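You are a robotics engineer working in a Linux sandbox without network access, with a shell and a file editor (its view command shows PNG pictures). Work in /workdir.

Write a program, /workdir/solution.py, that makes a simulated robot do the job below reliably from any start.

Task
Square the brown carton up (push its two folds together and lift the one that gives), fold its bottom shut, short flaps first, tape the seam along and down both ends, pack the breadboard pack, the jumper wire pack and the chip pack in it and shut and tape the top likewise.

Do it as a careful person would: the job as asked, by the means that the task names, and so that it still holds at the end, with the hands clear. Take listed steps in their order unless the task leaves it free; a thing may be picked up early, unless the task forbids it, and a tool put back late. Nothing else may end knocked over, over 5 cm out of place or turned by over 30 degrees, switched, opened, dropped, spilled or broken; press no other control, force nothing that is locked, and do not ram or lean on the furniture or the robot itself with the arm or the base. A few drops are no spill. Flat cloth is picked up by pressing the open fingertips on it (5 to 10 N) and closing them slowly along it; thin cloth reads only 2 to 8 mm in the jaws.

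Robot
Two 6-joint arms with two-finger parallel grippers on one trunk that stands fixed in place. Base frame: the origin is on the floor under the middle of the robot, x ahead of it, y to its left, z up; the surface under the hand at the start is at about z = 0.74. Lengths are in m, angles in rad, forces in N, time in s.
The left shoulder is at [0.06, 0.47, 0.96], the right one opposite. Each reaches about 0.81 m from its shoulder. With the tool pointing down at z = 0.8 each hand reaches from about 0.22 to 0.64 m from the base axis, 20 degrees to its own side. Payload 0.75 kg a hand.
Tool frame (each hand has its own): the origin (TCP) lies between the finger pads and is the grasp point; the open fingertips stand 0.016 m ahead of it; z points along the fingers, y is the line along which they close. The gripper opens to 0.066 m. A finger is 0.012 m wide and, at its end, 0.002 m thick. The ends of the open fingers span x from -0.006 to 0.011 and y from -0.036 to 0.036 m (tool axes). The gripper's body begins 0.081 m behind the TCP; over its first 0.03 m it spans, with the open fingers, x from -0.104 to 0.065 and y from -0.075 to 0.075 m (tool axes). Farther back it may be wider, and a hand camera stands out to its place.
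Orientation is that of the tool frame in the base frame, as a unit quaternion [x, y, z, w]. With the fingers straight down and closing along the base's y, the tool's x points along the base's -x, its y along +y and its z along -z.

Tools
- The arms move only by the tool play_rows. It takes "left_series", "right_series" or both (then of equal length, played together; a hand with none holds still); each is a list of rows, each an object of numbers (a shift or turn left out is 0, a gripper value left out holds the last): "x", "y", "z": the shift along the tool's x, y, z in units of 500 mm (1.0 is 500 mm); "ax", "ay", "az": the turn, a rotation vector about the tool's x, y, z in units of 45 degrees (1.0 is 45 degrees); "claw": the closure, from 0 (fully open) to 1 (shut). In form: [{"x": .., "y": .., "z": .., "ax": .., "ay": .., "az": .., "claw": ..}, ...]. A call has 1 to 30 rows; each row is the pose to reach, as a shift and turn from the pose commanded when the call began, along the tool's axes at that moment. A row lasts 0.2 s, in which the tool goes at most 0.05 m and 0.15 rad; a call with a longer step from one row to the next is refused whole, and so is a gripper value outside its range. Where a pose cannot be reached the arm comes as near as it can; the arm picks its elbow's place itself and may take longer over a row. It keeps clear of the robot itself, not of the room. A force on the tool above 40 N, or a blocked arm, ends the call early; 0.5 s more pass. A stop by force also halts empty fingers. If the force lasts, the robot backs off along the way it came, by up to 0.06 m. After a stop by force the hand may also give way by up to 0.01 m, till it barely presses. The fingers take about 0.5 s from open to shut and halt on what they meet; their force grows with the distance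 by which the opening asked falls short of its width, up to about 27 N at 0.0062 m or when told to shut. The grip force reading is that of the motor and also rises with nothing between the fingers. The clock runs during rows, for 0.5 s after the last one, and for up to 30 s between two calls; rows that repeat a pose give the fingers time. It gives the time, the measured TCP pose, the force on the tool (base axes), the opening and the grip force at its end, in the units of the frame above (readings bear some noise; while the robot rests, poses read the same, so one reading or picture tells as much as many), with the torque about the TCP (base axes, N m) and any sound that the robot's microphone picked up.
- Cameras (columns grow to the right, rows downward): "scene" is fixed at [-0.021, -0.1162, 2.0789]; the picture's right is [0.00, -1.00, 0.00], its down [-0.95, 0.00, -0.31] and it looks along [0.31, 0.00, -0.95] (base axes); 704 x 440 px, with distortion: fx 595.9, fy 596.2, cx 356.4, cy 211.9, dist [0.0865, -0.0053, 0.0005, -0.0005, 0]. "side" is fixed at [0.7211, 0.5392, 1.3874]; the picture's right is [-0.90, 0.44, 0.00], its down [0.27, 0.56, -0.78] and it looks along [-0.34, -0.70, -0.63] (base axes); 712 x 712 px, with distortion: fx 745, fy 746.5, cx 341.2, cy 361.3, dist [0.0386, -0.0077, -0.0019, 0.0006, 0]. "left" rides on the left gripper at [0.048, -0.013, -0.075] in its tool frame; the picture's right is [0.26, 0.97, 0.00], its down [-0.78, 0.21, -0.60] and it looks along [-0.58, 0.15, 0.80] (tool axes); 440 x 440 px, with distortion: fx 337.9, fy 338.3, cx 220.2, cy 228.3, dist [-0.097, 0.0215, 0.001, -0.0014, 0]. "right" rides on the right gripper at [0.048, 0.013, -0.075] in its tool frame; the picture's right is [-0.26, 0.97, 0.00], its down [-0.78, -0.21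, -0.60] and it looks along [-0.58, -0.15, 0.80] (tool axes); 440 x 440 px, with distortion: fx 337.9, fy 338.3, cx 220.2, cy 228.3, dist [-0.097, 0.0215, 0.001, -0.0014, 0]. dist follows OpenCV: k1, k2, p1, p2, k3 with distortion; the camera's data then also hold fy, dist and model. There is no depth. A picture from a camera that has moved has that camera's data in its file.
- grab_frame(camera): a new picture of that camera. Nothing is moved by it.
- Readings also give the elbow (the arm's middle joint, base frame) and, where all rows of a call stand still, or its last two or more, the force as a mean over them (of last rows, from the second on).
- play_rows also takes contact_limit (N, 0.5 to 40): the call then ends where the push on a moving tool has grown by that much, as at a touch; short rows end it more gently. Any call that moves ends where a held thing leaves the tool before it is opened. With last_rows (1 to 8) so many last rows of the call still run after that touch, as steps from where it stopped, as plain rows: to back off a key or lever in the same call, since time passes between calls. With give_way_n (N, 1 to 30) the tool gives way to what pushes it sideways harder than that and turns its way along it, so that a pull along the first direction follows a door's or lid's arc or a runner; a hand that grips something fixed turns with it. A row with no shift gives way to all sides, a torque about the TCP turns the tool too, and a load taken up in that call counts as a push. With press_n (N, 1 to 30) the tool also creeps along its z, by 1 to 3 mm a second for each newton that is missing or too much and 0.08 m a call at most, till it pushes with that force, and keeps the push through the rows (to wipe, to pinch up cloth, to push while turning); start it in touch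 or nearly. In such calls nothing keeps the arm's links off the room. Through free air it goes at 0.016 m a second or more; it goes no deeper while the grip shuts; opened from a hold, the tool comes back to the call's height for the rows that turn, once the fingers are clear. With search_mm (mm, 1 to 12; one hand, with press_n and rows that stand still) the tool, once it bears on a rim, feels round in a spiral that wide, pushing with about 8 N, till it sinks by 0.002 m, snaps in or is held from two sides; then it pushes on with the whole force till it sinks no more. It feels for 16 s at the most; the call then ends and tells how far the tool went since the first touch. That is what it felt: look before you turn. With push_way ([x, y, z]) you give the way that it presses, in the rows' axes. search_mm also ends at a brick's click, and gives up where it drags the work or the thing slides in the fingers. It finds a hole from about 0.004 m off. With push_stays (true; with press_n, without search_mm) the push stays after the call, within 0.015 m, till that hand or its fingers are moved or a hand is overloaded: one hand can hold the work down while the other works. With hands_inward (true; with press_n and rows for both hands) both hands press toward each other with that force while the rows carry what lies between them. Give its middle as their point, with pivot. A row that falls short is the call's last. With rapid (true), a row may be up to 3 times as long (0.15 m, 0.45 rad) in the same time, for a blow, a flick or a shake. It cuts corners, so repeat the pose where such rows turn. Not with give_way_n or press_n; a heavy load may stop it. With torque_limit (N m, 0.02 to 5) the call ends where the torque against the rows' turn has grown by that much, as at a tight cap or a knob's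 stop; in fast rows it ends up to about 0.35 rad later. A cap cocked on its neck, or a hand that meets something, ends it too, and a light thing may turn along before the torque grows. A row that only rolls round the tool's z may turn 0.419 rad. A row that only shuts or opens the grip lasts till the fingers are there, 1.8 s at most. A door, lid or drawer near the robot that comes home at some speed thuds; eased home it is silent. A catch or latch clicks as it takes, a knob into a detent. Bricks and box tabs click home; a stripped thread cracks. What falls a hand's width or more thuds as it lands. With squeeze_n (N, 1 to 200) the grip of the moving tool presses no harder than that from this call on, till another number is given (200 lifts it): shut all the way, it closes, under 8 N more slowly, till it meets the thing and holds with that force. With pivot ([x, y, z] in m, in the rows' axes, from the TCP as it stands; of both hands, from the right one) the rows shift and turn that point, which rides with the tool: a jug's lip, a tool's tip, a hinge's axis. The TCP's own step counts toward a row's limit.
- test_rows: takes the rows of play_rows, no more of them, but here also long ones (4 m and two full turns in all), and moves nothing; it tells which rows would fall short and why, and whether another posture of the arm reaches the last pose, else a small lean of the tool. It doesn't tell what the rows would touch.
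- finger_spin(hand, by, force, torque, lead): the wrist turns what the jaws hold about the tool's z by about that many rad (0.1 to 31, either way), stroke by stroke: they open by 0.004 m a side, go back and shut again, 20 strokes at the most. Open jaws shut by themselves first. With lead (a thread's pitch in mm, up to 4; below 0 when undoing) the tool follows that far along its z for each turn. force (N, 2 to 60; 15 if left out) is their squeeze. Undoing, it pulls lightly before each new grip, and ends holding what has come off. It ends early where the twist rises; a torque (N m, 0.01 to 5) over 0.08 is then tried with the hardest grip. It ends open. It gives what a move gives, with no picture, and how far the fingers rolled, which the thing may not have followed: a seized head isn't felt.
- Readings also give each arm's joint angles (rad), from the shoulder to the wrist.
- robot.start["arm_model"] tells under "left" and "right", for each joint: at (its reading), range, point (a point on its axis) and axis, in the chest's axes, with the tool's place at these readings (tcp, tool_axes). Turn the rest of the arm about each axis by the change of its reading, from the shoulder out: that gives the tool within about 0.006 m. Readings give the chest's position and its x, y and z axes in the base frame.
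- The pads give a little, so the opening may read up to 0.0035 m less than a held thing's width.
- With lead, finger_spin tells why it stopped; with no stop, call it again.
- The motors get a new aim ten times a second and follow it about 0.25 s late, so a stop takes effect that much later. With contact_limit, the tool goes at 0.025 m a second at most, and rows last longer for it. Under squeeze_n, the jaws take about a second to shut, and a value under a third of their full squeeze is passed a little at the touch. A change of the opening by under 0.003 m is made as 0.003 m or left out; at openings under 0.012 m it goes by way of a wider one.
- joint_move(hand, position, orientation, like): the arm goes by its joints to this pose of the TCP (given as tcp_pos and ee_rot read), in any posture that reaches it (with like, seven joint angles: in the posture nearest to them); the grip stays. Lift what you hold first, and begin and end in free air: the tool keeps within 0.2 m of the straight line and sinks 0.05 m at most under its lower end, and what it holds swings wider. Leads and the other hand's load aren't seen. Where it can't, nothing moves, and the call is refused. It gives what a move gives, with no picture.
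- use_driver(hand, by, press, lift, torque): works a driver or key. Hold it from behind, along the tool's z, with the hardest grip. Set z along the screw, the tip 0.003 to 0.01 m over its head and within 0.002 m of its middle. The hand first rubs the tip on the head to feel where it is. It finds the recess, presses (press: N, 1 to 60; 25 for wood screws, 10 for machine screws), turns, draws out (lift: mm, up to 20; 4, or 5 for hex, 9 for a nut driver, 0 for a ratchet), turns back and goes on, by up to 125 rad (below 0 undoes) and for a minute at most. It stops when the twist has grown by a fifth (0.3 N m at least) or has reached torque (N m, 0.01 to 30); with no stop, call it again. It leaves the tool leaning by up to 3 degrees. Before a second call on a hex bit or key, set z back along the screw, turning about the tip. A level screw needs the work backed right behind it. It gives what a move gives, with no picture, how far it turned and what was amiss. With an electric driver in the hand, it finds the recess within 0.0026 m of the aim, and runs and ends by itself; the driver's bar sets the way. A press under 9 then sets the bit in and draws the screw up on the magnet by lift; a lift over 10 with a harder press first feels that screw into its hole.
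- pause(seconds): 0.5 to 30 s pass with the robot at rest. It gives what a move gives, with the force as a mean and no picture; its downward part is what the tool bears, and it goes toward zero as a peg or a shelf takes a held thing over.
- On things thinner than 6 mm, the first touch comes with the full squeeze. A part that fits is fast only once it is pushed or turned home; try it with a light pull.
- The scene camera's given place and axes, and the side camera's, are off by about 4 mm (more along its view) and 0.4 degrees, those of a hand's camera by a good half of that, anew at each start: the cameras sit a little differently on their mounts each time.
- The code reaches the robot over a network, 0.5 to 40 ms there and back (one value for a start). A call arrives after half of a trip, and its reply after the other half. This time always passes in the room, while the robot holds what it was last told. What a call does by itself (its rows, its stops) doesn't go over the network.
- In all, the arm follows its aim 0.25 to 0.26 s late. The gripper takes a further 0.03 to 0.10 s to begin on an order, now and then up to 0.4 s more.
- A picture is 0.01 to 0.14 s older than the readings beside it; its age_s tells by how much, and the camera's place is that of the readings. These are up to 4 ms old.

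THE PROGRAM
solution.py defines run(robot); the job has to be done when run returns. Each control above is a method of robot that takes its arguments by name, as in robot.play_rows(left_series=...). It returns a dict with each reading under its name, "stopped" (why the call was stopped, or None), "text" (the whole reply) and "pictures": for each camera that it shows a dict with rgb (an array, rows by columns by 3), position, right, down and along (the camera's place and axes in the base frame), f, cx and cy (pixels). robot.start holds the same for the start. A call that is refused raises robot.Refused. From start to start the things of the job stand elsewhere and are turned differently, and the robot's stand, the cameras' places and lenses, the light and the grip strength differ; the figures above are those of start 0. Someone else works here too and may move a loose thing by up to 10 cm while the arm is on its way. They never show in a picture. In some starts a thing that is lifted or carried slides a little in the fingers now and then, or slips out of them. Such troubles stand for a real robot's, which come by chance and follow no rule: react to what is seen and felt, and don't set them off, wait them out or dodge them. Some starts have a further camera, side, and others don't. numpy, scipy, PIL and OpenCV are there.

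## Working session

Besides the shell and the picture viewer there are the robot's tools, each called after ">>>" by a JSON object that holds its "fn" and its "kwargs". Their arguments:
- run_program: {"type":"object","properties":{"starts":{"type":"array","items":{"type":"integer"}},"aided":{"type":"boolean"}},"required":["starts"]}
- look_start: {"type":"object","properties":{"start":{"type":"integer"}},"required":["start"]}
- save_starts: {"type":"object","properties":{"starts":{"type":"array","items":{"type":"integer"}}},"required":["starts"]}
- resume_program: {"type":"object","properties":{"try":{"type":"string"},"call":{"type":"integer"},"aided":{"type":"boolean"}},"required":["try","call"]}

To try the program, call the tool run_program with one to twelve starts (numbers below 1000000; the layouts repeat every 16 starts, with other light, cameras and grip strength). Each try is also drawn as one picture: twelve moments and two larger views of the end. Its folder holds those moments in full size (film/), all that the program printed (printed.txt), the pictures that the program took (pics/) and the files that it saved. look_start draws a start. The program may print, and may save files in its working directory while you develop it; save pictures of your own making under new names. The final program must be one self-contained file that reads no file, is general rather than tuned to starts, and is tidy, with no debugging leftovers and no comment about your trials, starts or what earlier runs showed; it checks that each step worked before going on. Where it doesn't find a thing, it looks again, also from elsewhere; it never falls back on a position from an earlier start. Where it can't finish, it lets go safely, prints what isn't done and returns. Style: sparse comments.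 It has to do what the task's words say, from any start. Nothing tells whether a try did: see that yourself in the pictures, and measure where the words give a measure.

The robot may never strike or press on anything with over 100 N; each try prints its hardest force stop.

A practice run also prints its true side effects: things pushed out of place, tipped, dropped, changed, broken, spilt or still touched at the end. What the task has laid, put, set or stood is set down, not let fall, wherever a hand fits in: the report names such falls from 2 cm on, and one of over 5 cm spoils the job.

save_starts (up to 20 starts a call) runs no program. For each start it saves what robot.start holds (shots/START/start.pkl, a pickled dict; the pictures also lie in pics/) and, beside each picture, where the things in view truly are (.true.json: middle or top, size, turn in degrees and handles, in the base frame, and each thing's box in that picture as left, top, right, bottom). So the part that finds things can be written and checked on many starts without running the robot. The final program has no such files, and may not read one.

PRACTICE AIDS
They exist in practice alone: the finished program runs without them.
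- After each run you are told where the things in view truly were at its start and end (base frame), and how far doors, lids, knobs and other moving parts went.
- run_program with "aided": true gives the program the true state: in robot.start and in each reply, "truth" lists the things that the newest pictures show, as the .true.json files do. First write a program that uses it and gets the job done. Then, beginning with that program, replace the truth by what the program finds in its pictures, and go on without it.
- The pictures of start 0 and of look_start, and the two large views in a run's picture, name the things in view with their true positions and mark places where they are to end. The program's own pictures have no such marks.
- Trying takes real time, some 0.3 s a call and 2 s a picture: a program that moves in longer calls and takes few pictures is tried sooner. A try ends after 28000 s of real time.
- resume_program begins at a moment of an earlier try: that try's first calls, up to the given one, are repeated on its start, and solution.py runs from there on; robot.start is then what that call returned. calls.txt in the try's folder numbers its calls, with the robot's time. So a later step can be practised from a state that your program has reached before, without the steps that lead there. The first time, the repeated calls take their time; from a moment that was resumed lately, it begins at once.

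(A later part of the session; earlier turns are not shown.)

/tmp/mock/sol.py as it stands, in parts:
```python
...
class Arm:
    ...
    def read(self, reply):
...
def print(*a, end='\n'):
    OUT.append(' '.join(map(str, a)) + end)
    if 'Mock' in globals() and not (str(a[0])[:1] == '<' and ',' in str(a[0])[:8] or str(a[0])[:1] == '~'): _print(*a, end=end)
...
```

```bash
cd /workdir && sed -n '/== close2/,$p' runs/088_start51/dev.txt | cut -c1-130 | sed -E 's/\| -?[0-9].*//' | head -44
```

```text
== close2 515
    90,90,90,90:1167 22,80,29,80:1206 -2,74,19,70:1341 -0,75,20,-1:1521 n547 0.89
[top] 340,-158 y49 s89 90,90,90,90 T.............. err -0,2,1 <@557> bbf=90 btf=22 fbf=90 ftf=90 lbf=90 ltf=92 lw=88 rbf=90 rtf=90
<gun@560> ('550,-395', 'y34 s1') 
roller 0,0,0
<-141,-47,-52@573> ro 7,-135,-35 sl -0,-0,-0 e 3,6,12 P -0,-0,3 w18 
<-124,-47,-52@574> ro 2,-122,-50 sl 0,-0,0 e -1,3,0 P -2,4,6 w18 
<-120,-47,-52@575> ro 4,-117,-49 sl 0,0,0 e 1,4,1 P -3,8,7 w18 
<-117,-46,-52@576> ro 3,-118,-49 sl 0,-0,1 e 1,1,1 P -3,9,6 w18 
<-116,-34,-52@577> ro 0,-117,-43 sl -1,-0,1 e -1,1,-4 P -2,7,6 w18 
<-115,-20,-52@578> ro -1,-117,-27 sl -0,-1,1 e -0,1,-1 P -1,4,7 w21 
<-114,-6,-52@579> ro 1,-117,-9 sl -0,-1,2 e 1,0,0 P -1,6,7 w21 
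<-116,24,-28@580> ro 7,-114,21 sl 1,0,-0 e 1,0,1 P -2,4,5 w18 
<-90,22,19@582> ro 5,-98,15 sl 0,-0,-0 e 1,-6,-1 P -3,1,4 w16 
<-90,12,18@583> ro 6,-94,12 sl -1,-1,-0 e 4,-0,6 P 3,0,-7 w16 
<-45,12,14@584> ro 5,-53,12 sl 0,-1,-0 e 4,-6,6 P -0,2,-7 w16 
<30,12,12@590> ro 5,24,12 sl -2,-1,-0 e 5,-4,5 P 1,2,-10 w16 
<96,12,14@591> ro 9,89,12 sl 1,-1,0 e 3,-3,5 P 2,2,-10 w16 
<120,16,50@592> ro -0,121,8 sl -1,-1,-0 e -5,6,-6 P 2,3,4 w16 
<126,0,82@593> ro 8,115,-6 sl -1,-0,-2 e -1,1,1 P 2,2,3 w18 
<124,-9,82@594> ro 9,116,-18 sl -0,0,-2 e -2,3,-3 P -2,-7,7 w18 
<120,-9,82@595> ro 5,114,-23 sl -0,-1,-5 e -1,0,1 P -1,-11,5 w27 
<120,-10,82@596> ro 7,115,-25 sl 2,-3,-7 e 0,-5,-3 P -1,-5,5 w32 
<116,-21,82@597> ro 5,115,-29 sl 3,-4,-8 e -0,-4,4 P -3,-9,6 w35 
<111,-34,82@598> ro 1,116,-48 sl 4,-7,-10 e -1,-7,1 P -2,-9,6 w44 
~<108,-47,82@599> ro 1,115,-53 sl 6,-9,-11 e 1,-9,-0 P -1,-8,6 w46 
<130,-38,66@600> ro 1,144,-43 sl 5,-9,-11 e 2,-5,1 P 2,3,3 w46 
<144,-20,54@601> ro -2,162,-25 sl 6,-10,-11 e 0,-5,-4 P -2,-3,6 w46 
snap<144,20,36@602> ro 15,164,27 sl 0,-2,-8 e 1,1,-2 P -2,-3,4 w38 
<144,70,15@603> ro 14,158,80 sl -1,-0,-5 e 0,3,1 P -3,-3,4 w24 
<-40,100,15@604> ro 8,-33,96 sl -2,-0,-4 e 1,-1,2 P -4,-1,3 w24 
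    32,75,36,80:2237 90,90,85,90:2283 31,79,-18,75:2978 14,73,-17,70:3037 n745 0.86
[top] 342,-158 y49 s87 32,75,36,80 T.............. err 1,1,0 <@623> bbf=90 btf=23 ftf=53 ltf=88 rbf=90 rtf=87 rw=88 
    90,90,90,90:774 40,80,34,80:932 41,75,-10,75:1232 4,70,-6,70:1252 n434 1.00
[top] 341,-134 y38 s90 90,90,90,90 T.............. err 0,1,1 <@646> bbf=90 btf=90 fbf=90 ftf=90 lbf=90 ltf=90 lw=88 rbf=90 rtf=90 
<gun@649> ('565,-390', 'y33 s1') 
roller 0,0,0
<-141,-47,-52@665> ro 14,-136,-36 sl -0,-0,-0 e 5,5,13 P 0,0,3 w18 
<-124,-47,-52@666> ro 11,-122,-48 sl 1,-0,0 e 0,3,1 P -3,2,6 w18 
~<-120,-47,-52@667> ro 9,-117,-48 sl 0,-0,1 e -1,4,2 P -1,6,6 w18 
<-116,-46,-52@668> ro 10,-117,-49 sl 0,-0,1 e 0,0,1 P -2,7,5 w18 
<-116,-34,-52@669> ro 9,-117,-41 sl 0,-1,1 e -0,1,-2 P -1,8,6 w18 
~<-115,-20,-52@670> ro 6,-117,-30 sl -0,-1,2 e -0,1,-3 P -2,7,6 w21 
~<-114,-6,-52@671> ro 6,-116,-8 sl -1,-2,1 e -0,1,0 P -0,5,7 w21 
```

```bash
cd /workdir && sed -n '/== close2/,$p' runs/088_start54/dev.txt | grep -E "^[a-z~]*<1[0-9]+,-?[0-9]+,(82|66)|^\[top|^!!" | cut -c1-130 | sed -n '10,60p'
```

```text
[top] 340,-139 y36 s90 90,90,90,90 T###########... err -0,1,-1 <@651> bbf=90 btf=90 ftf=90 ltf=90 lw=88 rtf=90 | 396,-94,792 y-53 
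<126,0,82@692> ro 10,124,-1 sl 0,1,-1 e -1,-6,4 P 2,6,4 w17 | -0,1,0 36
<124,-9,82@693> ro 14,124,-11 sl 0,1,-0 e 1,-2,1 P -0,-0,3 w17 | -0,1,0 36
<120,-9,82@694> ro 13,117,-24 sl 0,1,-3 e 0,-9,-3 P -2,-8,6 w24 | -0,1,0 36
~<111,-10,82@695> ro 8,118,-29 sl 3,-2,-7 e -1,-6,-0 P -3,-10,7 w36 | -0,1,0 36
<108,-21,82@696> ro 8,119,-33 sl 4,-4,-9 e -1,-8,-0 P -3,-11,6 w39 | -0,1,0 36
<108,-34,82@697> ro 10,120,-41 sl 5,-5,-9 e -0,-9,0 P -4,-8,6 w43 | -0,1,0 36
<108,-47,82@698> ro 13,120,-53 sl 5,-5,-10 e 1,-12,-2 P -3,-8,5 w43 | -0,1,0 36
<130,-38,66@699> ro 11,155,-39 sl 5,-5,-10 e -1,0,3 P 3,5,3 w43 | -0,1,0 36
!!@704 a move was stopped: stopped in row 29 (right hand): the held thing lef [('seal', 1794), ('end_strip', 1690), ('return_gun',
[top] 340,-139 y36 s89 90,90,90,90 T#############. err 0,-1,0 <@723> bbf=90 btf=89 ftf=90 ltf=90 lw=88 rtf=90 | 396,-94,792 y-54 t
!!@740 a move was stopped: stopped in row 12 (right hand): the held thing lef [('start_strip', 1662), ('take_gun', 1510), ('swing'
!!@958 a move was stopped: stopped in row 5 (right hand): the held thing left [('start_strip', 1662), ('take_gun', 1510), ('swing'
<126,0,82@1017> ro -0,123,-9 sl -0,-1,-2 e 1,-4,1 P 3,5,3 w20 | -0,-0,0 36
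<124,-9,82@1018> ro 1,122,-23 sl -0,-0,-2 e -0,-3,-6 P -3,-7,6 w20 | -0,-0,0 36
<120,-9,82@1019> ro 0,116,-17 sl 0,-0,-2 e -1,-6,3 P 2,0,3 w24 | -0,-0,0 36
<115,-10,82@1020> ro -2,117,-22 sl 2,-3,-5 e -0,-5,4 P -1,-5,4 w32 | -0,-0,0 36
~<110,-21,82@1021> ro -10,118,-40 sl 5,-6,-9 e -2,-9,-1 P -3,-10,6 w43 | -0,-0,0 36
<108,-34,82@1022> ro -7,118,-42 sl 6,-9,-10 e 1,-12,-1 P -2,-8,6 w47 | -0,-0,0 36
<108,-47,82@1023> ro -5,119,-50 sl 6,-9,-10 e 2,-13,1 P -3,-8,5 w47 | -0,-0,0 36
<130,-38,66@1024> ro -8,157,-39 sl 6,-9,-10 e -1,2,2 P 3,5,3 w47 | -0,-0,0 36
[top] 339,-140 y36 s90 90,90,90,90 T#############. err 0,-0,-0 <@1052> bbf=90 btf=87 ftf=90 ltf=90 lw=88 rtf=90 | 396,-95,792 y-54
<126,0,82@1093> ro -2,111,15 sl -4,-3,3 e 1,-3,11 P 2,6,2 w17 | 3,86,0 39
~<124,-9,82@1094> ro -4,101,15 sl -4,-3,6 e -0,-7,9 P -4,-7,1 w20 | 3,86,0 39
<120,-9,82@1095> ro 2,85,15 sl -4,-3,5 e 5,-21,10 P 1,3,2 w20 | 3,86,0 39
<108,-10,82@1096> ro -3,74,16 sl -4,-4,5 e 2,-21,11 P -2,-4,3 w20 | 3,86,0 39
~<108,-21,82@1097> ro -2,67,16 sl -4,-4,7 e 2,-27,16 P -4,-6,2 w24 | 3,86,0 39
<108,-34,82@1098> ro -0,63,16 sl -5,-5,8 e 2,-30,21 P -3,-5,1 w24 | 3,86,0 39
~<108,-47,82@1099> ro -1,54,16 sl -6,-6,11 e 3,-33,22 P -4,-6,0 w39 | 3,86,0 39
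<130,-38,66@1100> ro -3,100,15 sl -6,-6,10 e -2,-7,6 P 3,5,2 w36 | 3,86,0 39
!!@1106 a move was stopped: stopped in row 11 (right hand): the held thing lef [('seal', 1794), ('end_strip', 1690), ('return_gun'
[top] 292,-70 y40 s89 90,90,82,90 T#############. err -1,-1,1 <@1127> btf=87 ftf=90 lbf=90 ltf=90 lw=88 rtf=90 | 347,-21,792 y-51 
!!@1130 a move was stopped: out of reach [('seal', 1784), ('slide', 1301), ('clasp', 1255)]
[top] 291,-69 y40 s87 90,90,87,90 T#############. err -2,-0,1 <@1154> btf=87 ftf=90 lbf=90 ltf=90 lw=88 rtf=90 | 347,-21,792 y-51 
```

```bash
cd /workdir && cat > dev/pry.py <<'E'
import re,glob,sys,numpy as np
D={}
for d in sorted(sum((glob.glob(f'/workdir/runs/{int(a):03d}_*') for a in sys.argv[1:]),[])):
    try: L=open(d+'/dev.txt').read().splitlines()
    except: continue
    w0=None
    for l in L:
        m=re.match(r'([~a-z]*)<(-?\d+),(-?\d+),(-?\d+)@(\d+)> ro (\S+) sl (\S+) e (\S+) P (\S+) w(\S+)',l)
        if not m: continue
        u,z,lean=map(int,m.group(2,3,4)); sl=np.array(list(map(int,m.group(7).split(',')))); w=int(m.group(10))
        if u<-135: w0=w; s0=sl; continue
        if w0 is None: continue
        ph='right' if lean==-52 else 'seam' if 12<=lean<=18 and z==12 else 'left' if lean==82 and u<122 else 'after' if u>125 and lean<80 else None
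        if ph: D.setdefault(ph,[]).append(np.r_[(w-w0)/10,sl-s0])
for ph,a in D.items():
    a=np.array(a); print(ph,len(a))
    for lo,hi in ((-1,-0.1),(-0.1,0.15),(0.15,0.6),(0.6,1.2),(1.2,1.8),(1.8,2.5),(2.5,5)):
        b=a[(a[:,0]>lo)&(a[:,0]<=hi)]
        if len(b): print('  ',len(b),b[:,0].mean().round(2),np.median(b[:,1:],0),b[:,1:].std(0).round(1))
E
python3 dev/pry.py 80 81 82 83 84 85 86 87 88; sed -n '/== close2/,$p' runs/088_start54/dev.txt | grep -E "@10(7[5-9]|8[0-9]|9[0-2])>" | cut -c1-110
```

```text
right 459
   1 -0.1 [0. 0. 1.] [0. 0. 0.]
   372 0.0 [0. 0. 0.] [0.7 0.6 0.7]
   54 0.32 [-1.  -0.5  2. ] [0.6 0.8 0.9]
   13 0.82 [-1. -1.  4.] [0.6 0.7 0.8]
   5 1.58 [-3. -2.  6.] [0.8 0.6 0.4]
   13 2.04 [-4. -3.  8.] [0.8 0.8 0.7]
   1 2.7 [-6. -5. 10.] [0. 0. 0.]
seam 315
   14 -0.23 [ 0. -1.  0.] [0.9 0.5 0.8]
   262 0.0 [ 0. -1.  1.] [1.  0.9 0.7]
   19 0.32 [ 0. -1.  2.] [1.3 1.3 0.7]
   8 0.92 [-2.  0.  4.] [2.  1.7 0.7]
   4 1.6 [-3.  -0.5  8. ] [1.6 2.9 1. ]
   3 2.07 [-4. -5. 10.] [1.2 1.7 0.9]
   5 3.4 [-5. -2. 13.] [2.7 1.7 0.7]
left 413
   9 -0.23 [ 1. -1. -1.] [0.6 2.2 0.7]
   247 0.01 [ 0. -1.  0.] [1.  1.4 1. ]
   89 0.33 [ 1. -2. -1.] [1.2 2.1 2.1]
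   21 0.91 [ 2. -3. -4.] [1.5 3.3 2.5]
   15 1.55 [ 3. -5. -6.] [1.7 2.9 3.9]
   21 2.08 [ 5. -6. -7.] [2.9 3.5 6. ]
   11 2.99 [  6.  -8. -10.] [0.9 1.4 1.4]
after 312
   6 -0.28 [ 0.5 -1.  -1. ] [1.8 1.8 0.7]
   165 0.01 [ 0. -1. -1.] [1.1 1.2 0.9]
   78 0.33 [ 1. -2. -2.] [1.2 2.  1.1]
   23 0.92 [ 2. -2. -4.] [2.4 4.4 2.8]
   17 1.56 [ 3. -5. -6.] [2.8 3.3 3.9]
   11 2.14 [ 3. -4. -8.] [2.5 4.4 5.4]
   12 2.93 [  6.   -7.5 -10. ] [1.  1.9 1.1]
~<-120,-47,-52@1075> ro 8,-116,-49 sl -0,-1,1 e 0,5,3 P -3,7,6 w20 | 0,0,0 36
snap~<-115,-46,-52@1076> ro 2,-116,-56 sl -3,-2,3 e 1,4,2 P -2,8,6 w28 | 0,0,0 36
<-111,-34,-52@1077> ro 4,-116,-52 sl -3,-2,8 e -2,7,-2 P -1,5,7 w39 | 0,0,0 36
snap~<-108,-20,-52@1078> ro 5,-117,-30 sl -4,-4,9 e -0,7,-3 P 0,5,7 w43 | 0,0,0 36
<-108,-6,-52@1079> ro 9,-116,-6 sl -4,-3,8 e -0,7,2 P -1,4,7 w43 | 0,0,0 36
<-116,24,-28@1080> ro 29,-115,39 sl -2,2,2 e 1,5,-1 P -3,1,4 w24 | 0,0,0 36
<-90,22,19@1082> ro 18,-96,16 sl -1,2,1 e 3,-1,-1 P -0,-1,2 w20 | 0,0,0 36
<-90,12,18@1083> ro 21,-115,3 sl 3,4,4 e -4,-12,-6 P -1,4,1 w28 | 0,0,0 36
~<-45,12,14@1084> ro 8,-105,11 sl -11,1,14 e -5,-20,-6 P 3,5,2 w62 | 0,0,0 36
<30,12,12@1090> ro 23,-22,4 sl -5,5,9 e 0,-25,-3 P 2,6,4 w36 | 3,86,0 39
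~~<96,12,14@1091> ro 11,58,15 sl -10,-2,13 e 3,-7,3 P 3,5,-4 w55 | 3,86,0 39
<120,16,50@1092> ro 7,114,43 sl -5,-2,4 e -3,11,-2 P 3,5,5 w17 | 3,86,0 39
```

```bash
cd /workdir && grep -E "^<gun|^nudged|^moved|^turned|^!!" runs/088_start53/dev.txt | cut -c1-120 | head -60; sed -n '/^class Gun/,$p' p/c_eye.py; sed -n '/def spot_gun/,$p' p/d_look.py
```

```text
<gun@251> ('522,-409', 'y29 s1') true 494,-435,769 y28 t0 err 1,-1
!!@260 a move was stopped: stopped in row 3 (right hand): the held thing left [('start_strip', 1662), ('take_gun', 1509)
<gun@273> ('522,-418', 'y27 s1') true 493,-443,769 y26 t0 err 2,-2
<gun@341> ('528,-410', 'y28 s1') true 499,-436,769 y27 t0 err 1,-1
!!@487 a move was stopped: stopped in row 2 (left hand): the held thing left  [('<lambda>', 1824), ('stow', 1037)]
<gun@595> ('528,-410', 'y28 s1') 
!!@644 a move was stopped: stopped in row 1 (right hand): the held thing left [('seal', 1794), ('end_strip', 1690), ('re
<gun@666> ('508,-548', 'y2 s-1') true 462,-522,786 y4 t90 err 9,-16
moved 675
<gun@686> None true 398,-443,786 y27 t90 err None
<gun@697> None true 398,-443,786 y27 t90 err None
nudged 724
<gun@727> ('463,-522', 'y6 s-1') true 415,-507,786 y4 t90 err 10,-8
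moved 736
<gun@747> None true 400,-449,786 y22 t90 err None
<gun@758> None true 400,-449,786 y22 t90 err None
nudged 785
<gun@789> None true 414,-514,786 y-2 t90 err None
<gun@793> None true 414,-514,786 y-2 t90 err None
nudged 821
<gun@829> None true 438,-447,786 y19 t90 err None
<gun@833> None true 438,-447,786 y19 t90 err None
nudged 860
<gun@863> ('466,-530', 'y4 s-1') true 419,-513,786 y1 t90 err 10,-8
moved 872
<gun@883> None true 401,-450,786 y21 t90 err None
<gun@894> None true 401,-450,786 y21 t90 err None
nudged 921
<gun@925> None true 410,-515,786 y-2 t90 err None
<gun@929> None true 410,-515,786 y-2 t90 err None
nudged 957
!!@957 the tape gun does not lie as it should [('lay_out_gun', 1495)]
<gun@965> ('487,-464', 'y17 s-1') true 434,-451,786 y17 t90 err 14,-13
moved 974
<gun@985> None true 397,-446,786 y25 t90 err None
<gun@996> None true 397,-446,786 y25 t90 err None
nudged 1023
<gun@1026> ('462,-521', 'y6 s-1') true 415,-508,786 y2 t90 err 9,-6
moved 1035
<gun@1046> None true 402,-449,786 y20 t90 err None
<gun@1057> None true 402,-449,786 y20 t90 err None
nudged 1084
<gun@1088> None true 409,-513,786 y-2 t90 err None
<gun@1092> None true 409,-513,786 y-2 t90 err None
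nudged 1120
<gun@1124> None true 434,-447,786 y18 t90 err None
<gun@1128> None true 434,-447,786 y18 t90 err None
nudged 1156
<gun@1159> ('460,-488', 'y25 s-1') true 422,-497,767 y27 t176 err -0,4
moved 1168
<gun@1171> ('450,-451', 'y23 s-1') true 412,-458,767 y25 t176 err -1,3
turned 1182
<gun@1185> ('427,-404', 'y24 s1') true 397,-428,769 y23 t0 err 1,-1
moved 1194
!!@1194 the tape gun does not lie as it should [('lay_out_gun', 1495)]
<gun@1202> ('528,-411', 'y28 s1') true 499,-437,769 y28 t0 err 2,-1
class Gun:
    """The lying tape gun: the middle c of its roll and the way its nose points. side is -1 if it lies the wrong way up."""

    def __init__(self, x, y, yaw, side=1):
        self.c, self.yaw, self.side, self.W = V(x, y, TABLE), yaw, side, Rz(yaw)

    def model(self):
        handle = block(V(-0.1243, -0.0258 * self.side, 0.0295), np.eye(3), (0.128, 0.021, 0.028))
        return {kind: self.c + np.array([part]) @ self.W.T for kind, part in (("roll", disc(0, 0, 0.054)), ("red", handle))}

    def refitted(self, views, doubt=0.01):
        pose, agree = fitted(views, lambda *pose: Gun(*pose, self.side).model(), (*self.c[:2], self.yaw), (doubt, doubt, 500 * doubt))
        return Gun(*pose, self.side), agree

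    def grip(self, back=0.0843, pitch=-38, lean=0, spin=0):
        """The TCP's pose on the handle."""
        return self.c + self.W @ V(-back, -0.027 * self.side, 0.026), self.W @ Rx(lean) @ Ry(pitch) @ DOWN @ Rz(spin)

    def apart(self, other):
        return np.linalg.norm(other.c - self.c), wrapped(other.yaw - self.yaw, 360)

    def near(self, other):
        far, turned = self.apart(other)
        return far < 0.02 and abs(turned) < 10

    def toward(self, other, part):
        """On the way to the other pose, the shift comes before the turn."""
        yaw = self.yaw + self.apart(other)[1] * part ** 2
        start, end = (gun.c - gun.W[:, 0] * 0.037 for gun in (self, other))
        x, y, _ = start + (end - start) * part * (2 - part) + Rz(yaw)[:, 0] * 0.037
        return Gun(x, y, yaw, self.side)
    def spot_gun(view):
        best, found, red = 0.7, None, GRID[view.plan("red", TABLE + 0.04)]
        roll = view.plan("roll", TABLE + 0.05) & (GRID[..., 0] < 0.68)
        for side, points in ((side, points) for side, join in ((1, 2), (-1, 16)) for points in blobs(roll, join)[:3]):
            if len(points) > 450 + 250 * side:
                (x, y), _ = cv2.minEnclosingCircle(points[np.linalg.norm(points - np.median(points, 0), axis=1) < 0.07].astype(np.float32))
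                covered = lambda yaw: (np.abs((red - (x, y)) @ Rz(yaw)[:2, :2] + (0.125, 0.026 * side)) < (0.06, 0.015)).all(1).sum()
                gun = Gun(x, y, max(range(-180, 180, 5), key=covered), side).refitted([view], 0.02)[0]
                shares = [view.traced(parts[0], view.outline(kind)) for kind, parts in gun.model().items()]
                if min(shares) > 0.2 and sum(shares) > best:
                    best, found = sum(shares), gun
        return found

    @staticmethod
    def spot_roll(view):
        """However the gun has come to rest: a point on the line of sight to its roll, that line, and the way to its handle."""
        z = TABLE + 0.06
        roll, red = view.plan("roll", z), view.plan("red", z) & (GRID[..., 1] < 0.1)
        bulk = ndimage.gaussian_filter((roll | red) * 1.0, 12) * (grown(red, 30) & grown(roll, 20))
        if bulk.max() > 0.35:
            middle = V(*GRID[bulk == bulk.max()][0], z)
            return middle, unit(middle - view.p), unit(V(*GRID[red].mean(0), z) - middle)

    @staticmethod
    def spot_pack(name, view):
        kind, size = PACKS[name]
        best, found = 0.4, None
        for (ground, z, area), (join, gate) in product((("table", TABLE, ON_TABLE), ("bench", BENCH, ON_BENCH)), ((7, 0.03), (1, 0.012))):
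            outline = view.outline(kind, ground)
            for points in blobs(view.plan(kind, z + size[2]) & area, join)[:4]:
                middle, sides, yaw = rectangle(points)
                for lie, start in product((size, size[[0, 2, 1]], size[[1, 2, 0]]), (yaw, yaw + 90)):
                    if len(points) < 60 or sides[0] > size[0] + 0.05 or best > (0.8 if lie is size else 0.6):
                        break
                    model = lambda x, y, turn: {kind: block(V(x, y, z + lie[2] / 2), Rz(turn), lie)[None]}
                    pose = fitted([view], model, (*middle, start), (0.015, 0.015, 20), gate, ground)[0]
                    (x, y, turn), _ = fitted([view], model, pose, (0.005, 0.005, 5), 0.005, ground)
                    corners = model(x, y, turn)[kind][0]
                    score = view.traced(corners, outline) * (1 if lie is size else 0.8)
                    if score > best and view.fills(corners, kind):
                        best, found = score, Pack(name, V(x, y, z + lie[2] / 2), turn, lie)
        return found

    def calibrate(self):
        """Both hands look at the flat carton from many sides; what makes all views agree is the errors."""
        for _ in range(3):
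            flat = self.search("flat carton", self.spot_flat)
            middle = V(*flat[:2], TABLE) - Rz(flat[2])[:, 1] * SHORT / 2
            shots = []
            for h in HANDS:
                for q in tour(self.vantages(h, middle + SIDE[h] * Y * 0.05, (0.23, 0.31)), self.arm[h].q, 9):
                    self.peer(h, q)
                    shots.append(self.raw(h))
                self.rest([h])
            shots.append(self.raw("scene"))
            again = self.spot_flat(self.corrected(*shots[-1], self.errors["scene"]))
            if again is None or np.abs((again - flat) / (0.004, 0.004, 1)).max() > 1:
                continue
            parts = lambda x: {"left": x[3:18], "right": x[18:33], "scene": x[33:]}
            views = lambda x: [self.corrected(*shot, parts(x)[shot[0]]) for shot in shots]
            x, doubt = np.r_[flat, np.zeros(36)], np.r_[0.02, 0.02, 3, ARM_DOUBT, ARM_DOUBT, [0.007] * 3, [0.005] * 3]
            seen = sightings(views(x), lying(*flat), 0.06)
            x = solve(lambda x: misfit(views(x), seen, lying(*x[:3])), x, doubt, (40, 30, 20, 12, 6, 3, 2, 1, 1, 1))
            good = (np.abs(misfit(views(x), seen, lying(*x[:3]))) < 1.5).mean()
            if good > 0.7:
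                self.errors = parts(x)
                for h, a in self.arm.items():
                    a.offsets, a.base = self.errors[h][:6], self.base_shift(h, self.errors[h])
                    a.read(self.reply)
                    self.travel(h, a.posture(REST[h], DOWN))
                return
        raise Trouble("the cameras do not agree on where the carton is")
```

```bash
cd /workdir && sed -n '1,/^class Gun/p' p/c_eye.py
```

```text
# Seeing: things are told by their tint (log red/green, log blue/green) and placed by their outline against the table

TINT = {"table": V(-0.24, -0.28), "bench": V(-0.04, 0.07), "card": V(0.27, -0.45), "roll": V(0.45, -0.9),
        "red": V(0.8, -0.25), "blue": V(-0.4, 0.35), "green": V(-0.7, -0.6)}
RANGE = {"table": ((-0.42, -0.45), (-0.1, -0.12)), "bench": ((-0.15, -0.04), (0.04, 0.19)),
         "card": ((0.17, -0.7), (0.42, -0.33)), "roll": ((0.33, -2), (0.75, -0.74)),
         "red": ((0.7, -0.6), (3, 0.2)), "blue": ((-2, 0.24), (-0.2, 2)), "green": ((-3, -2), (-0.55, -0.42))}
CUBE = np.array([[a, b, c] for a in (-0.5, 0.5) for b in (-0.5, 0.5) for c in (-0.5, 0.5)])
CELL, BLEED = 0.002, 0.3
GRID = np.dstack(np.meshgrid(np.arange(0.12, 0.78, CELL), np.arange(-0.7, 0.7, CELL), indexing="ij"))


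def grown(mask, n):
    return cv2.dilate(mask.astype(np.uint8), cv2.getStructuringElement(cv2.MORPH_ELLIPSE, (2 * n + 1, 2 * n + 1))) > 0


class View:
    def __init__(self, picture, cast=0.0):
        self.p = V(*picture["position"])
        self.R = Rot.from_matrix(np.column_stack([picture[k] for k in ("right", "down", "along")])).as_matrix()
        self.f = picture["f"]
        self.K = np.array([[self.f, 0, picture["cx"]], [0, picture.get("fy", self.f), picture["cy"]], [0, 0, 1]])
        self.dist = V(*picture.get("dist", [0] * 5))
        self.rgb = cv2.GaussianBlur(np.asarray(picture["rgb"], np.float32), (0, 0), 0.7) + 4
        self.tint = np.log(self.rgb[..., ::2] / self.rgb[..., 1:2]) - cast
        table = self.mask("table")
        more = np.median(self.tint[table], 0) - TINT["table"] if table.mean() > 0.08 else 0.0
        self.tint, self.cast = self.tint - more, cast + more

    def moved(self, R, shift):
        """The same picture, with the camera turned about its middle and shifted."""
        view = copy.copy(self)
        view.R, view.p = R @ self.R, self.p + shift
        return view

    def mask(self, kind):
        low, high = RANGE[kind]
        mask = ndimage.binary_opening(((self.tint > low) & (self.tint < high)).all(-1), np.ones((2, 2)))
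        if kind == "bench" and mask.any():
            # White labels have the bench's tint.
            return mask & ~grown(self.rgb[..., 1] > 1.7 * np.median(self.rgb[mask][:, 1]), 2)
        return mask

    def ideal(self, pixels):
        """Pixels as directions (x, y, 1) in the camera's axes."""
        if not len(pixels):
            return np.zeros((0, 2))
        return cv2.undistortPoints(np.asarray(pixels, float).reshape(-1, 1, 2), self.K, self.dist).reshape(-1, 2)

    def flat(self, points):
        local = (points - self.p) @ self.R
        return local[..., :2] / np.maximum(local[..., 2:], 0.02)

    def pixels(self, points):
        xy = self.flat(points)
        r2 = np.minimum((xy ** 2).sum(-1, keepdims=True), 1.5)
        return xy * (1 + self.dist[0] * r2 + self.dist[1] * r2 ** 2) * np.diag(self.K)[:2] + self.K[:2, 2]

    def at_height(self, xy, z):
        rays = np.c_[xy, np.ones(len(xy))] @ self.R.T
        return self.p + rays * ((z - self.p[2]) / np.minimum(rays[:, 2:], -0.01))

    def plan(self, kind, z):
        """The mask of this kind on the grid, as if all lay at the height z."""
        pixels = self.pixels(np.dstack([GRID, np.full(GRID.shape[:2], z)])).astype(np.float32)
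        return cv2.remap(self.mask(kind).astype(np.uint8), pixels, None, cv2.INTER_NEAREST) > 0

    def outline(self, kind, ground="table"):
        way = TINT[kind] - TINT[ground]
        level = (self.tint - TINT[ground]) @ way / (way @ way) - 0.5
        both = grown(self.mask(kind), 2) & grown(self.mask(ground), 2)
        found = []
        for dx, dy in ((1, 0), (0, 1)):
            ahead = np.roll(level, (-dy, -dx), (0, 1))
            y, x = np.nonzero((both & (level * ahead < 0))[:-1, :-1])
            part = level[y, x] / (level[y, x] - ahead[y, x])
            found.append(np.c_[x + dx * part, y + dy * part])
        return self.ideal(np.vstack(found))

    def gaps(self, outline, parts):
        """How far, in pixels, each point of an outline lies outside a model made of convex parts."""
        gaps = np.full(len(outline), 9.0)
        for corners in self.flat(parts):
            hull = corners[cv2.convexHull(corners.astype(np.float32), returnPoints=False)[:, 0]]
            sides = np.roll(hull, -1, 0) - hull
            normals = sides[:, ::-1] * (1, -1) / (np.hypot(*sides.T)[:, None] + 1e-12)
            gaps = np.minimum(gaps, (normals @ outline.T - (normals * hull).sum(1)[:, None]).max(0))
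        return gaps * self.f - BLEED

    def traced(self, corners, outline):
        """The share of a convex part's edge along which the outline runs."""
        hull = cv2.convexHull(self.flat(corners).astype(np.float32))[:, 0]
        sides = np.roll(hull, -1, 0) - hull
        edge = np.vstack([p + side * np.linspace(0, 1, 1 + min(int(np.hypot(*side) * self.f / 2), 300), False)[:, None]
                          for p, side in zip(hull, sides)])
        shown = (np.abs(edge * self.f) < self.K[:2, 2]).all(1).mean()
        near = max(2 / self.f, 0.002 / np.linalg.norm(corners.mean(0) - self.p))
        return (KDTree(outline).query(edge)[0] < near).mean() / max(shown, 0.7) if len(outline) else 0.0

    def fills(self, corners, kind):
        """Whether this kind covers much of a convex part, and ends with it."""
        inside = np.zeros(self.tint.shape[:2], np.uint8)
        cv2.fillConvexPoly(inside, cv2.convexHull(np.round(self.pixels(corners)).astype(np.int32)), 1)
        mask, n = self.mask(kind), max(2, round(inside.sum() ** 0.5 / 12))
        rim = grown(inside, 3 * n) & ~grown(inside, n)
        return inside.any() and mask[inside > 0].mean() > 0.15 and mask[rim].mean() < 0.05


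def blobs(mask, join=0):
    """The grid points of each patch in a mask, the largest first."""
    labels, n = ndimage.label(grown(mask, join))
    return sorted((GRID[(labels == k + 1) & mask] for k in range(n)), key=len, reverse=True)


def rectangle(points):
    """The middle, the sides and the long side's turn of the smallest rectangle round the points."""
    middle, sides, angle = cv2.minAreaRect(points.astype(np.float32))
    return V(*middle), V(max(sides), min(sides)), angle + 90 * (sides[0] < sides[1])


def wrapped(angle, period=180):
    return (angle + period / 2) % period - period / 2


def sightings(views, model, gate, ground="table"):
    """For each view and kind, the outline within `gate` metres of the model's."""
    found = []
    for k, view in enumerate(views):
        for kind, parts in model.items():
            outline = view.outline(kind, ground)
            near = np.abs(view.gaps(outline, parts)) < gate * view.f / np.linalg.norm(parts.mean((0, 1)) - view.p)
            found.append((k, kind, outline[near][::1 + near.sum() // 300]))
    return found


def misfit(views, seen, model):
    return np.concatenate([views[k].gaps(outline, model[kind]) for k, kind, outline in seen])


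def fitted(views, model, start, doubt, gate=0.02, ground="table"):
    """The values that make the model's outline fit the views, and how many points agree."""
    seen = sightings(views, model(*start), gate, ground)
    values = solve(lambda x: misfit(views, seen, model(*x)), V(*start), V(*doubt))
    return values, int((np.abs(misfit(views, seen, model(*values))) < 1.5).sum())


def block(middle, axes, size):
    return middle + CUBE * size @ axes.T


def solve(errors, start, doubt, scales=(12, 6, 3, 2, 1, 1, 1)):
    """A robust fit. errors(x) gives pixels; doubt is how far each value may be from its start."""
    x, ones = np.zeros(len(start)), np.eye(len(start))
    for scale in scales:
        e = errors(start + x * doubt)
        slopes = np.array([errors(start + (x + 0.002 * one) * doubt) - e for one in ones]) / 0.002
        step = np.zeros(len(x))
        for _ in range(4):
            weighed = slopes * 0.2 / (scale ** 2 + (e + step @ slopes) ** 2)
            step = -np.linalg.solve(weighed @ slopes.T + ones, weighed @ e + x)
        x += step
    return start + x * doubt


# The things

LONG, SHORT, HIGH, FLAP, BOARD = 0.2, 0.14, 0.101, 0.07, 0.0037
SLOT = 0.004


def carton(middle, axes, shear=90, bottom=(0, 0, 0, 0), top=(0, 0, 0, 0)):
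    """Its twelve panels. axes: from bottom to top, along the long walls, from the front wall to the back one.
    Flap angles go front, right, back, left."""
    slant = SHORT * V(0, -cos(shear), sin(shear)) / 2
    corners = [Y * LONG / 2 - slant, -Y * LONG / 2 - slant, -Y * LONG / 2 + slant, Y * LONG / 2 + slant]
    parts = []
    for k in range(4):
        side = corners[(k + 1) % 4] - corners[k]
        width, along = np.linalg.norm(side), unit(side)
        out = V(0, -along[2], along[1])
        centre = corners[k] + side / 2 + out * BOARD / 2
        parts.append(block(centre, np.array([X, along, out]).T, (HIGH, width, BOARD)))
        for end, angle in ((-X, bottom[k]), (X, top[k])):
            way, face = end * cos(angle) - out * sin(angle), out * cos(angle) + end * sin(angle)
            hinge = centre + end * (HIGH / 2 + 0.001 - BOARD * (k % 2))
            parts.append(block(hinge + way * FLAP / 2, np.array([way, along, face]).T, (FLAP, width - 2 * SLOT, BOARD)))
    return middle + np.array(parts) @ axes.T


def lying(x, y, yaw, shear=2.2):
    """The carton on its front wall, whose middle is at x, y."""
    W = Rz(yaw)
    return {"card": carton(V(x, y, TABLE + BOARD) + W @ V(0, -cos(shear), sin(shear)) * SHORT / 2, W, shear)}


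PACKS = {"breadboard pack": ("blue", V(0.092, 0.057, 0.02)), "jumper wire pack": ("red", V(0.086, 0.044, 0.026)),
         "chip pack": ("green", V(0.064, 0.042, 0.024))}


class Pack:
    """A pack as it lies: its middle, its turn, and its length, width and height."""

    def __init__(self, name, middle, yaw, size):
        self.name, self.middle, self.yaw, self.size = name, middle, yaw, size
        self.ground = middle[2] - size[2] / 2

    def depth(self, points):
        """How far the points are inside it."""
        return (self.size / 2 - np.abs((points - self.middle) @ Rz(self.yaw))).min(-1)


def disc(x, y, radius):
    """A round part of the gun that is as wide as the tape."""
    return np.array([V(x + radius * cos(a), y + radius * sin(a), z) for a in range(0, 360, 10) for z in (0.005, 0.054)])


class Gun:
```

```bash
cd /workdir && sed -n '1,/def spot_gun/p' p/d_look.py; cat dev/x8.py dev/x5.py; cat dev/sub.py
```

```text
# Looking for things, and learning the errors of the arms and cameras

REST = {"left": V(0.24, 0.27, 1.06), "right": V(0.24, -0.45, 1.06)}
EYE = V(0.048, 0, -0.075)
SIGHT = unit(V(-0.42, 0, 0.91))
SURVEY = {"left": (V(0.3, 0.1, TABLE), V(0.5, 0.1, TABLE), V(0.4, -0.1, TABLE), V(0.36, 0.42, BENCH)),
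          "right": (V(0.4, -0.48, TABLE), V(0.3, -0.3, TABLE), V(0.45, -0.2, TABLE))}
ON_TABLE, ON_BENCH = np.abs(GRID[..., 1] + 0.04) < 0.28, (GRID[..., 1] > 0.22) & (GRID[..., 0] < 0.53)
ARM_DOUBT = np.r_[0.02, 0.007, 0.01, 0.06, 0.06, 0.06, [0.003] * 3, [0.004] * 3, [0.002] * 3]


def tour(postures, start, n):
    """n postures that differ much from each other, in a short order."""
    apart = lambda a, b: np.linalg.norm((a - b) * (2, 2, 2, 1, 1, 0.7))
    chosen, way = postures[:1], [start]
    while len(chosen) < min(n, len(postures)):
        chosen.append(max(postures, key=lambda q: min(apart(q, other) for other in chosen)))
    while chosen:
        way.append(chosen.pop(int(np.argmin([apart(q, way[-1]) for q in chosen]))))
    return way[1:]


class Seeing(Arms):
    def __init__(self, robot):
        super().__init__(robot)
        self.errors = {"left": np.zeros(15), "right": np.zeros(15), "scene": np.zeros(6)}
        self.cast = {}

    def rest(self, hands=HANDS):
        for h in hands:
            self.arm[h].use(np.zeros(3))
        self.swing({h: (REST[h], DOWN, 0) for h in hands})

    def raw(self, camera):
        view = View(self.robot.grab_frame(camera=camera)["pictures"][camera], self.cast.get(camera, 0.0))
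        self.cast[camera] = view.cast
        return camera, view, joints_of(self.reply, camera) if camera in HANDS else None

    @staticmethod
    def base_shift(h, errors):
        """The readings are nearly right with the arm straight ahead."""
        ahead = posture(h, V(0.4, SHOULDER[h][1], 0.85), DOWN)
        return errors[6:9] + fk(h, ahead)[0] - fk(h, ahead + errors[:6])[0]

    def corrected(self, camera, view, q, errors):
        """errors of a hand: joint offsets, base shift, camera turn, camera shift; else turn and shift."""
        if q is None:
            return view.moved(rv(errors[:3]), errors[3:])
        (p0, R0), (p1, R1) = fk(camera, q), fk(camera, q + errors[:6])
        place = p1 + self.base_shift(camera, errors) + R1 @ (R0.T @ (view.p - p0) + errors[12:])
        return view.moved(R1 @ rv(errors[9:12]) @ R0.T, place - view.p)

    def look(self, camera="scene"):
        return self.corrected(*self.raw(camera), self.errors[camera])

    def vantages(self, h, target, distances=(0.3,)):
        """Postures, in free air, from which the hand's camera sees the target; the upright ones first."""
        a, found = self.arm[h], []
        for tilt, pitch, spin, far in product((10, 25, 40, 55), (0, -20, 20), (0, 40, -40, 80, -80, 120, -120), distances):
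            R = Rx(-SIDE[h] * tilt) @ Ry(pitch) @ Rz(-SIDE[h] * spin) @ DOWN
            p = target - R @ (EYE + SIGHT * far)
            q, wrist = a.posture(p, R), p - R[:, 2] * HAND
            if (a.margin(q) > 0.25 and q[4] > 0.35 and abs(q[3]) < 1.7 and 0.2 < p[0] < 0.52 and p[2] > 0.87
                    and min(p[1], wrist[1]) > -0.52 and (R @ SIGHT)[2] < -0.6):
                found.append(q)
        return found

    def peer(self, h, q):
        self.arm[h].use(np.zeros(3))
        self.swing({h: (*self.arm[h].fk(q), 0)}, hold=2)

    def around(self, middle, u, hands=HANDS, apart=0.03):
        """Views of the carton from its ends and from above."""
        goals = {}
        for h in hands:
            a, target = self.arm[h], middle + SIDE[h] * u * apart
            poses = [a.fk(q) for q in self.vantages(h, target, (0.33,))]
            goals[h] = (*max(poses, key=lambda pose: -pose[1] @ SIGHT @ (SIDE[h] * u + UP), default=(REST[h], DOWN)), 0)
            a.use(np.zeros(3))
        self.swing(goals, hold=2)
        views = [self.look(h) for h in hands]
        self.rest(hands)
        return views + [self.look()]

    def unmoved(self, carton):
        """A last look before the hands touch the carton."""
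        view = self.look()
        gaps = np.abs(misfit([view], sightings([view], carton.model(), 0.11), carton.model()))
        if (gaps > 4).sum() > 30 + 0.25 * len(gaps):
            raise Trouble("the carton has been moved")

    def search(self, what, spot, hands=HANDS):
        """spot(view) finds the thing or gives None. Looks from above first, then with the hands."""
        found = spot(self.look())
        for h in hands:
            if found is not None:
                break
            for target in SURVEY[h]:
                for q in self.vantages(h, target)[:found is None]:
                    self.peer(h, q)
                    found = spot(self.look(h))
                    found = spot(self.look()) if found is None else found
            self.rest([h])
        if found is None:
            raise Unseen(f"the {what} is not to be seen")
        return found

    @staticmethod
    def spot_card(view):
        """The carton's rough place and turn, whichever way it stands."""
        for points in blobs(view.plan("card", 0.83) | view.plan("roll", 0.83), 3)[:1]:
            if len(points) > 3000:
                middle, _, angle = rectangle(points)
                return middle, wrapped(angle - 15, 90) + 15

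    @staticmethod
    def spot_flat(view):
        for points in blobs(view.plan("card", TABLE + 0.01), 2)[:1]:
            middle, sides, angle = rectangle(points)
            if np.abs(sides - (0.34, 0.24)).max() < 0.05:
                yaw = wrapped(angle - 90)
                return fitted([view], lying, (*middle + Rz(yaw)[:2, 1] * SHORT / 2, yaw), (0.02, 0.02, 5))[0]

    @staticmethod
    def spot_gun(view):
def strip(J):
    b=J.carton; J.start_strip(b); J.end_strip(b); J.find_carton([b.end])
def run(robot): devrun(robot,[('strip',strip)])
UNTIL='close2'
def run(robot): devrun(robot,STAGES[:[n for n,f in STAGES].index(UNTIL)+1])
def sub(f,*prs):
    f='/workdir/'+f; s=open(f).read()
    for a,b in zip(prs[::2],prs[1::2]):
        assert a in s,(f,a); s=s.replace(a,b)
    open(f,'w').write(s)
def cut(f,a,b,new):
    f='/workdir/'+f; s=open(f).read(); i=s.index(a); j=s.index(b,i+1) if b else len(s)
    open(f,'w').write(s[:i]+new+s[j:])
```

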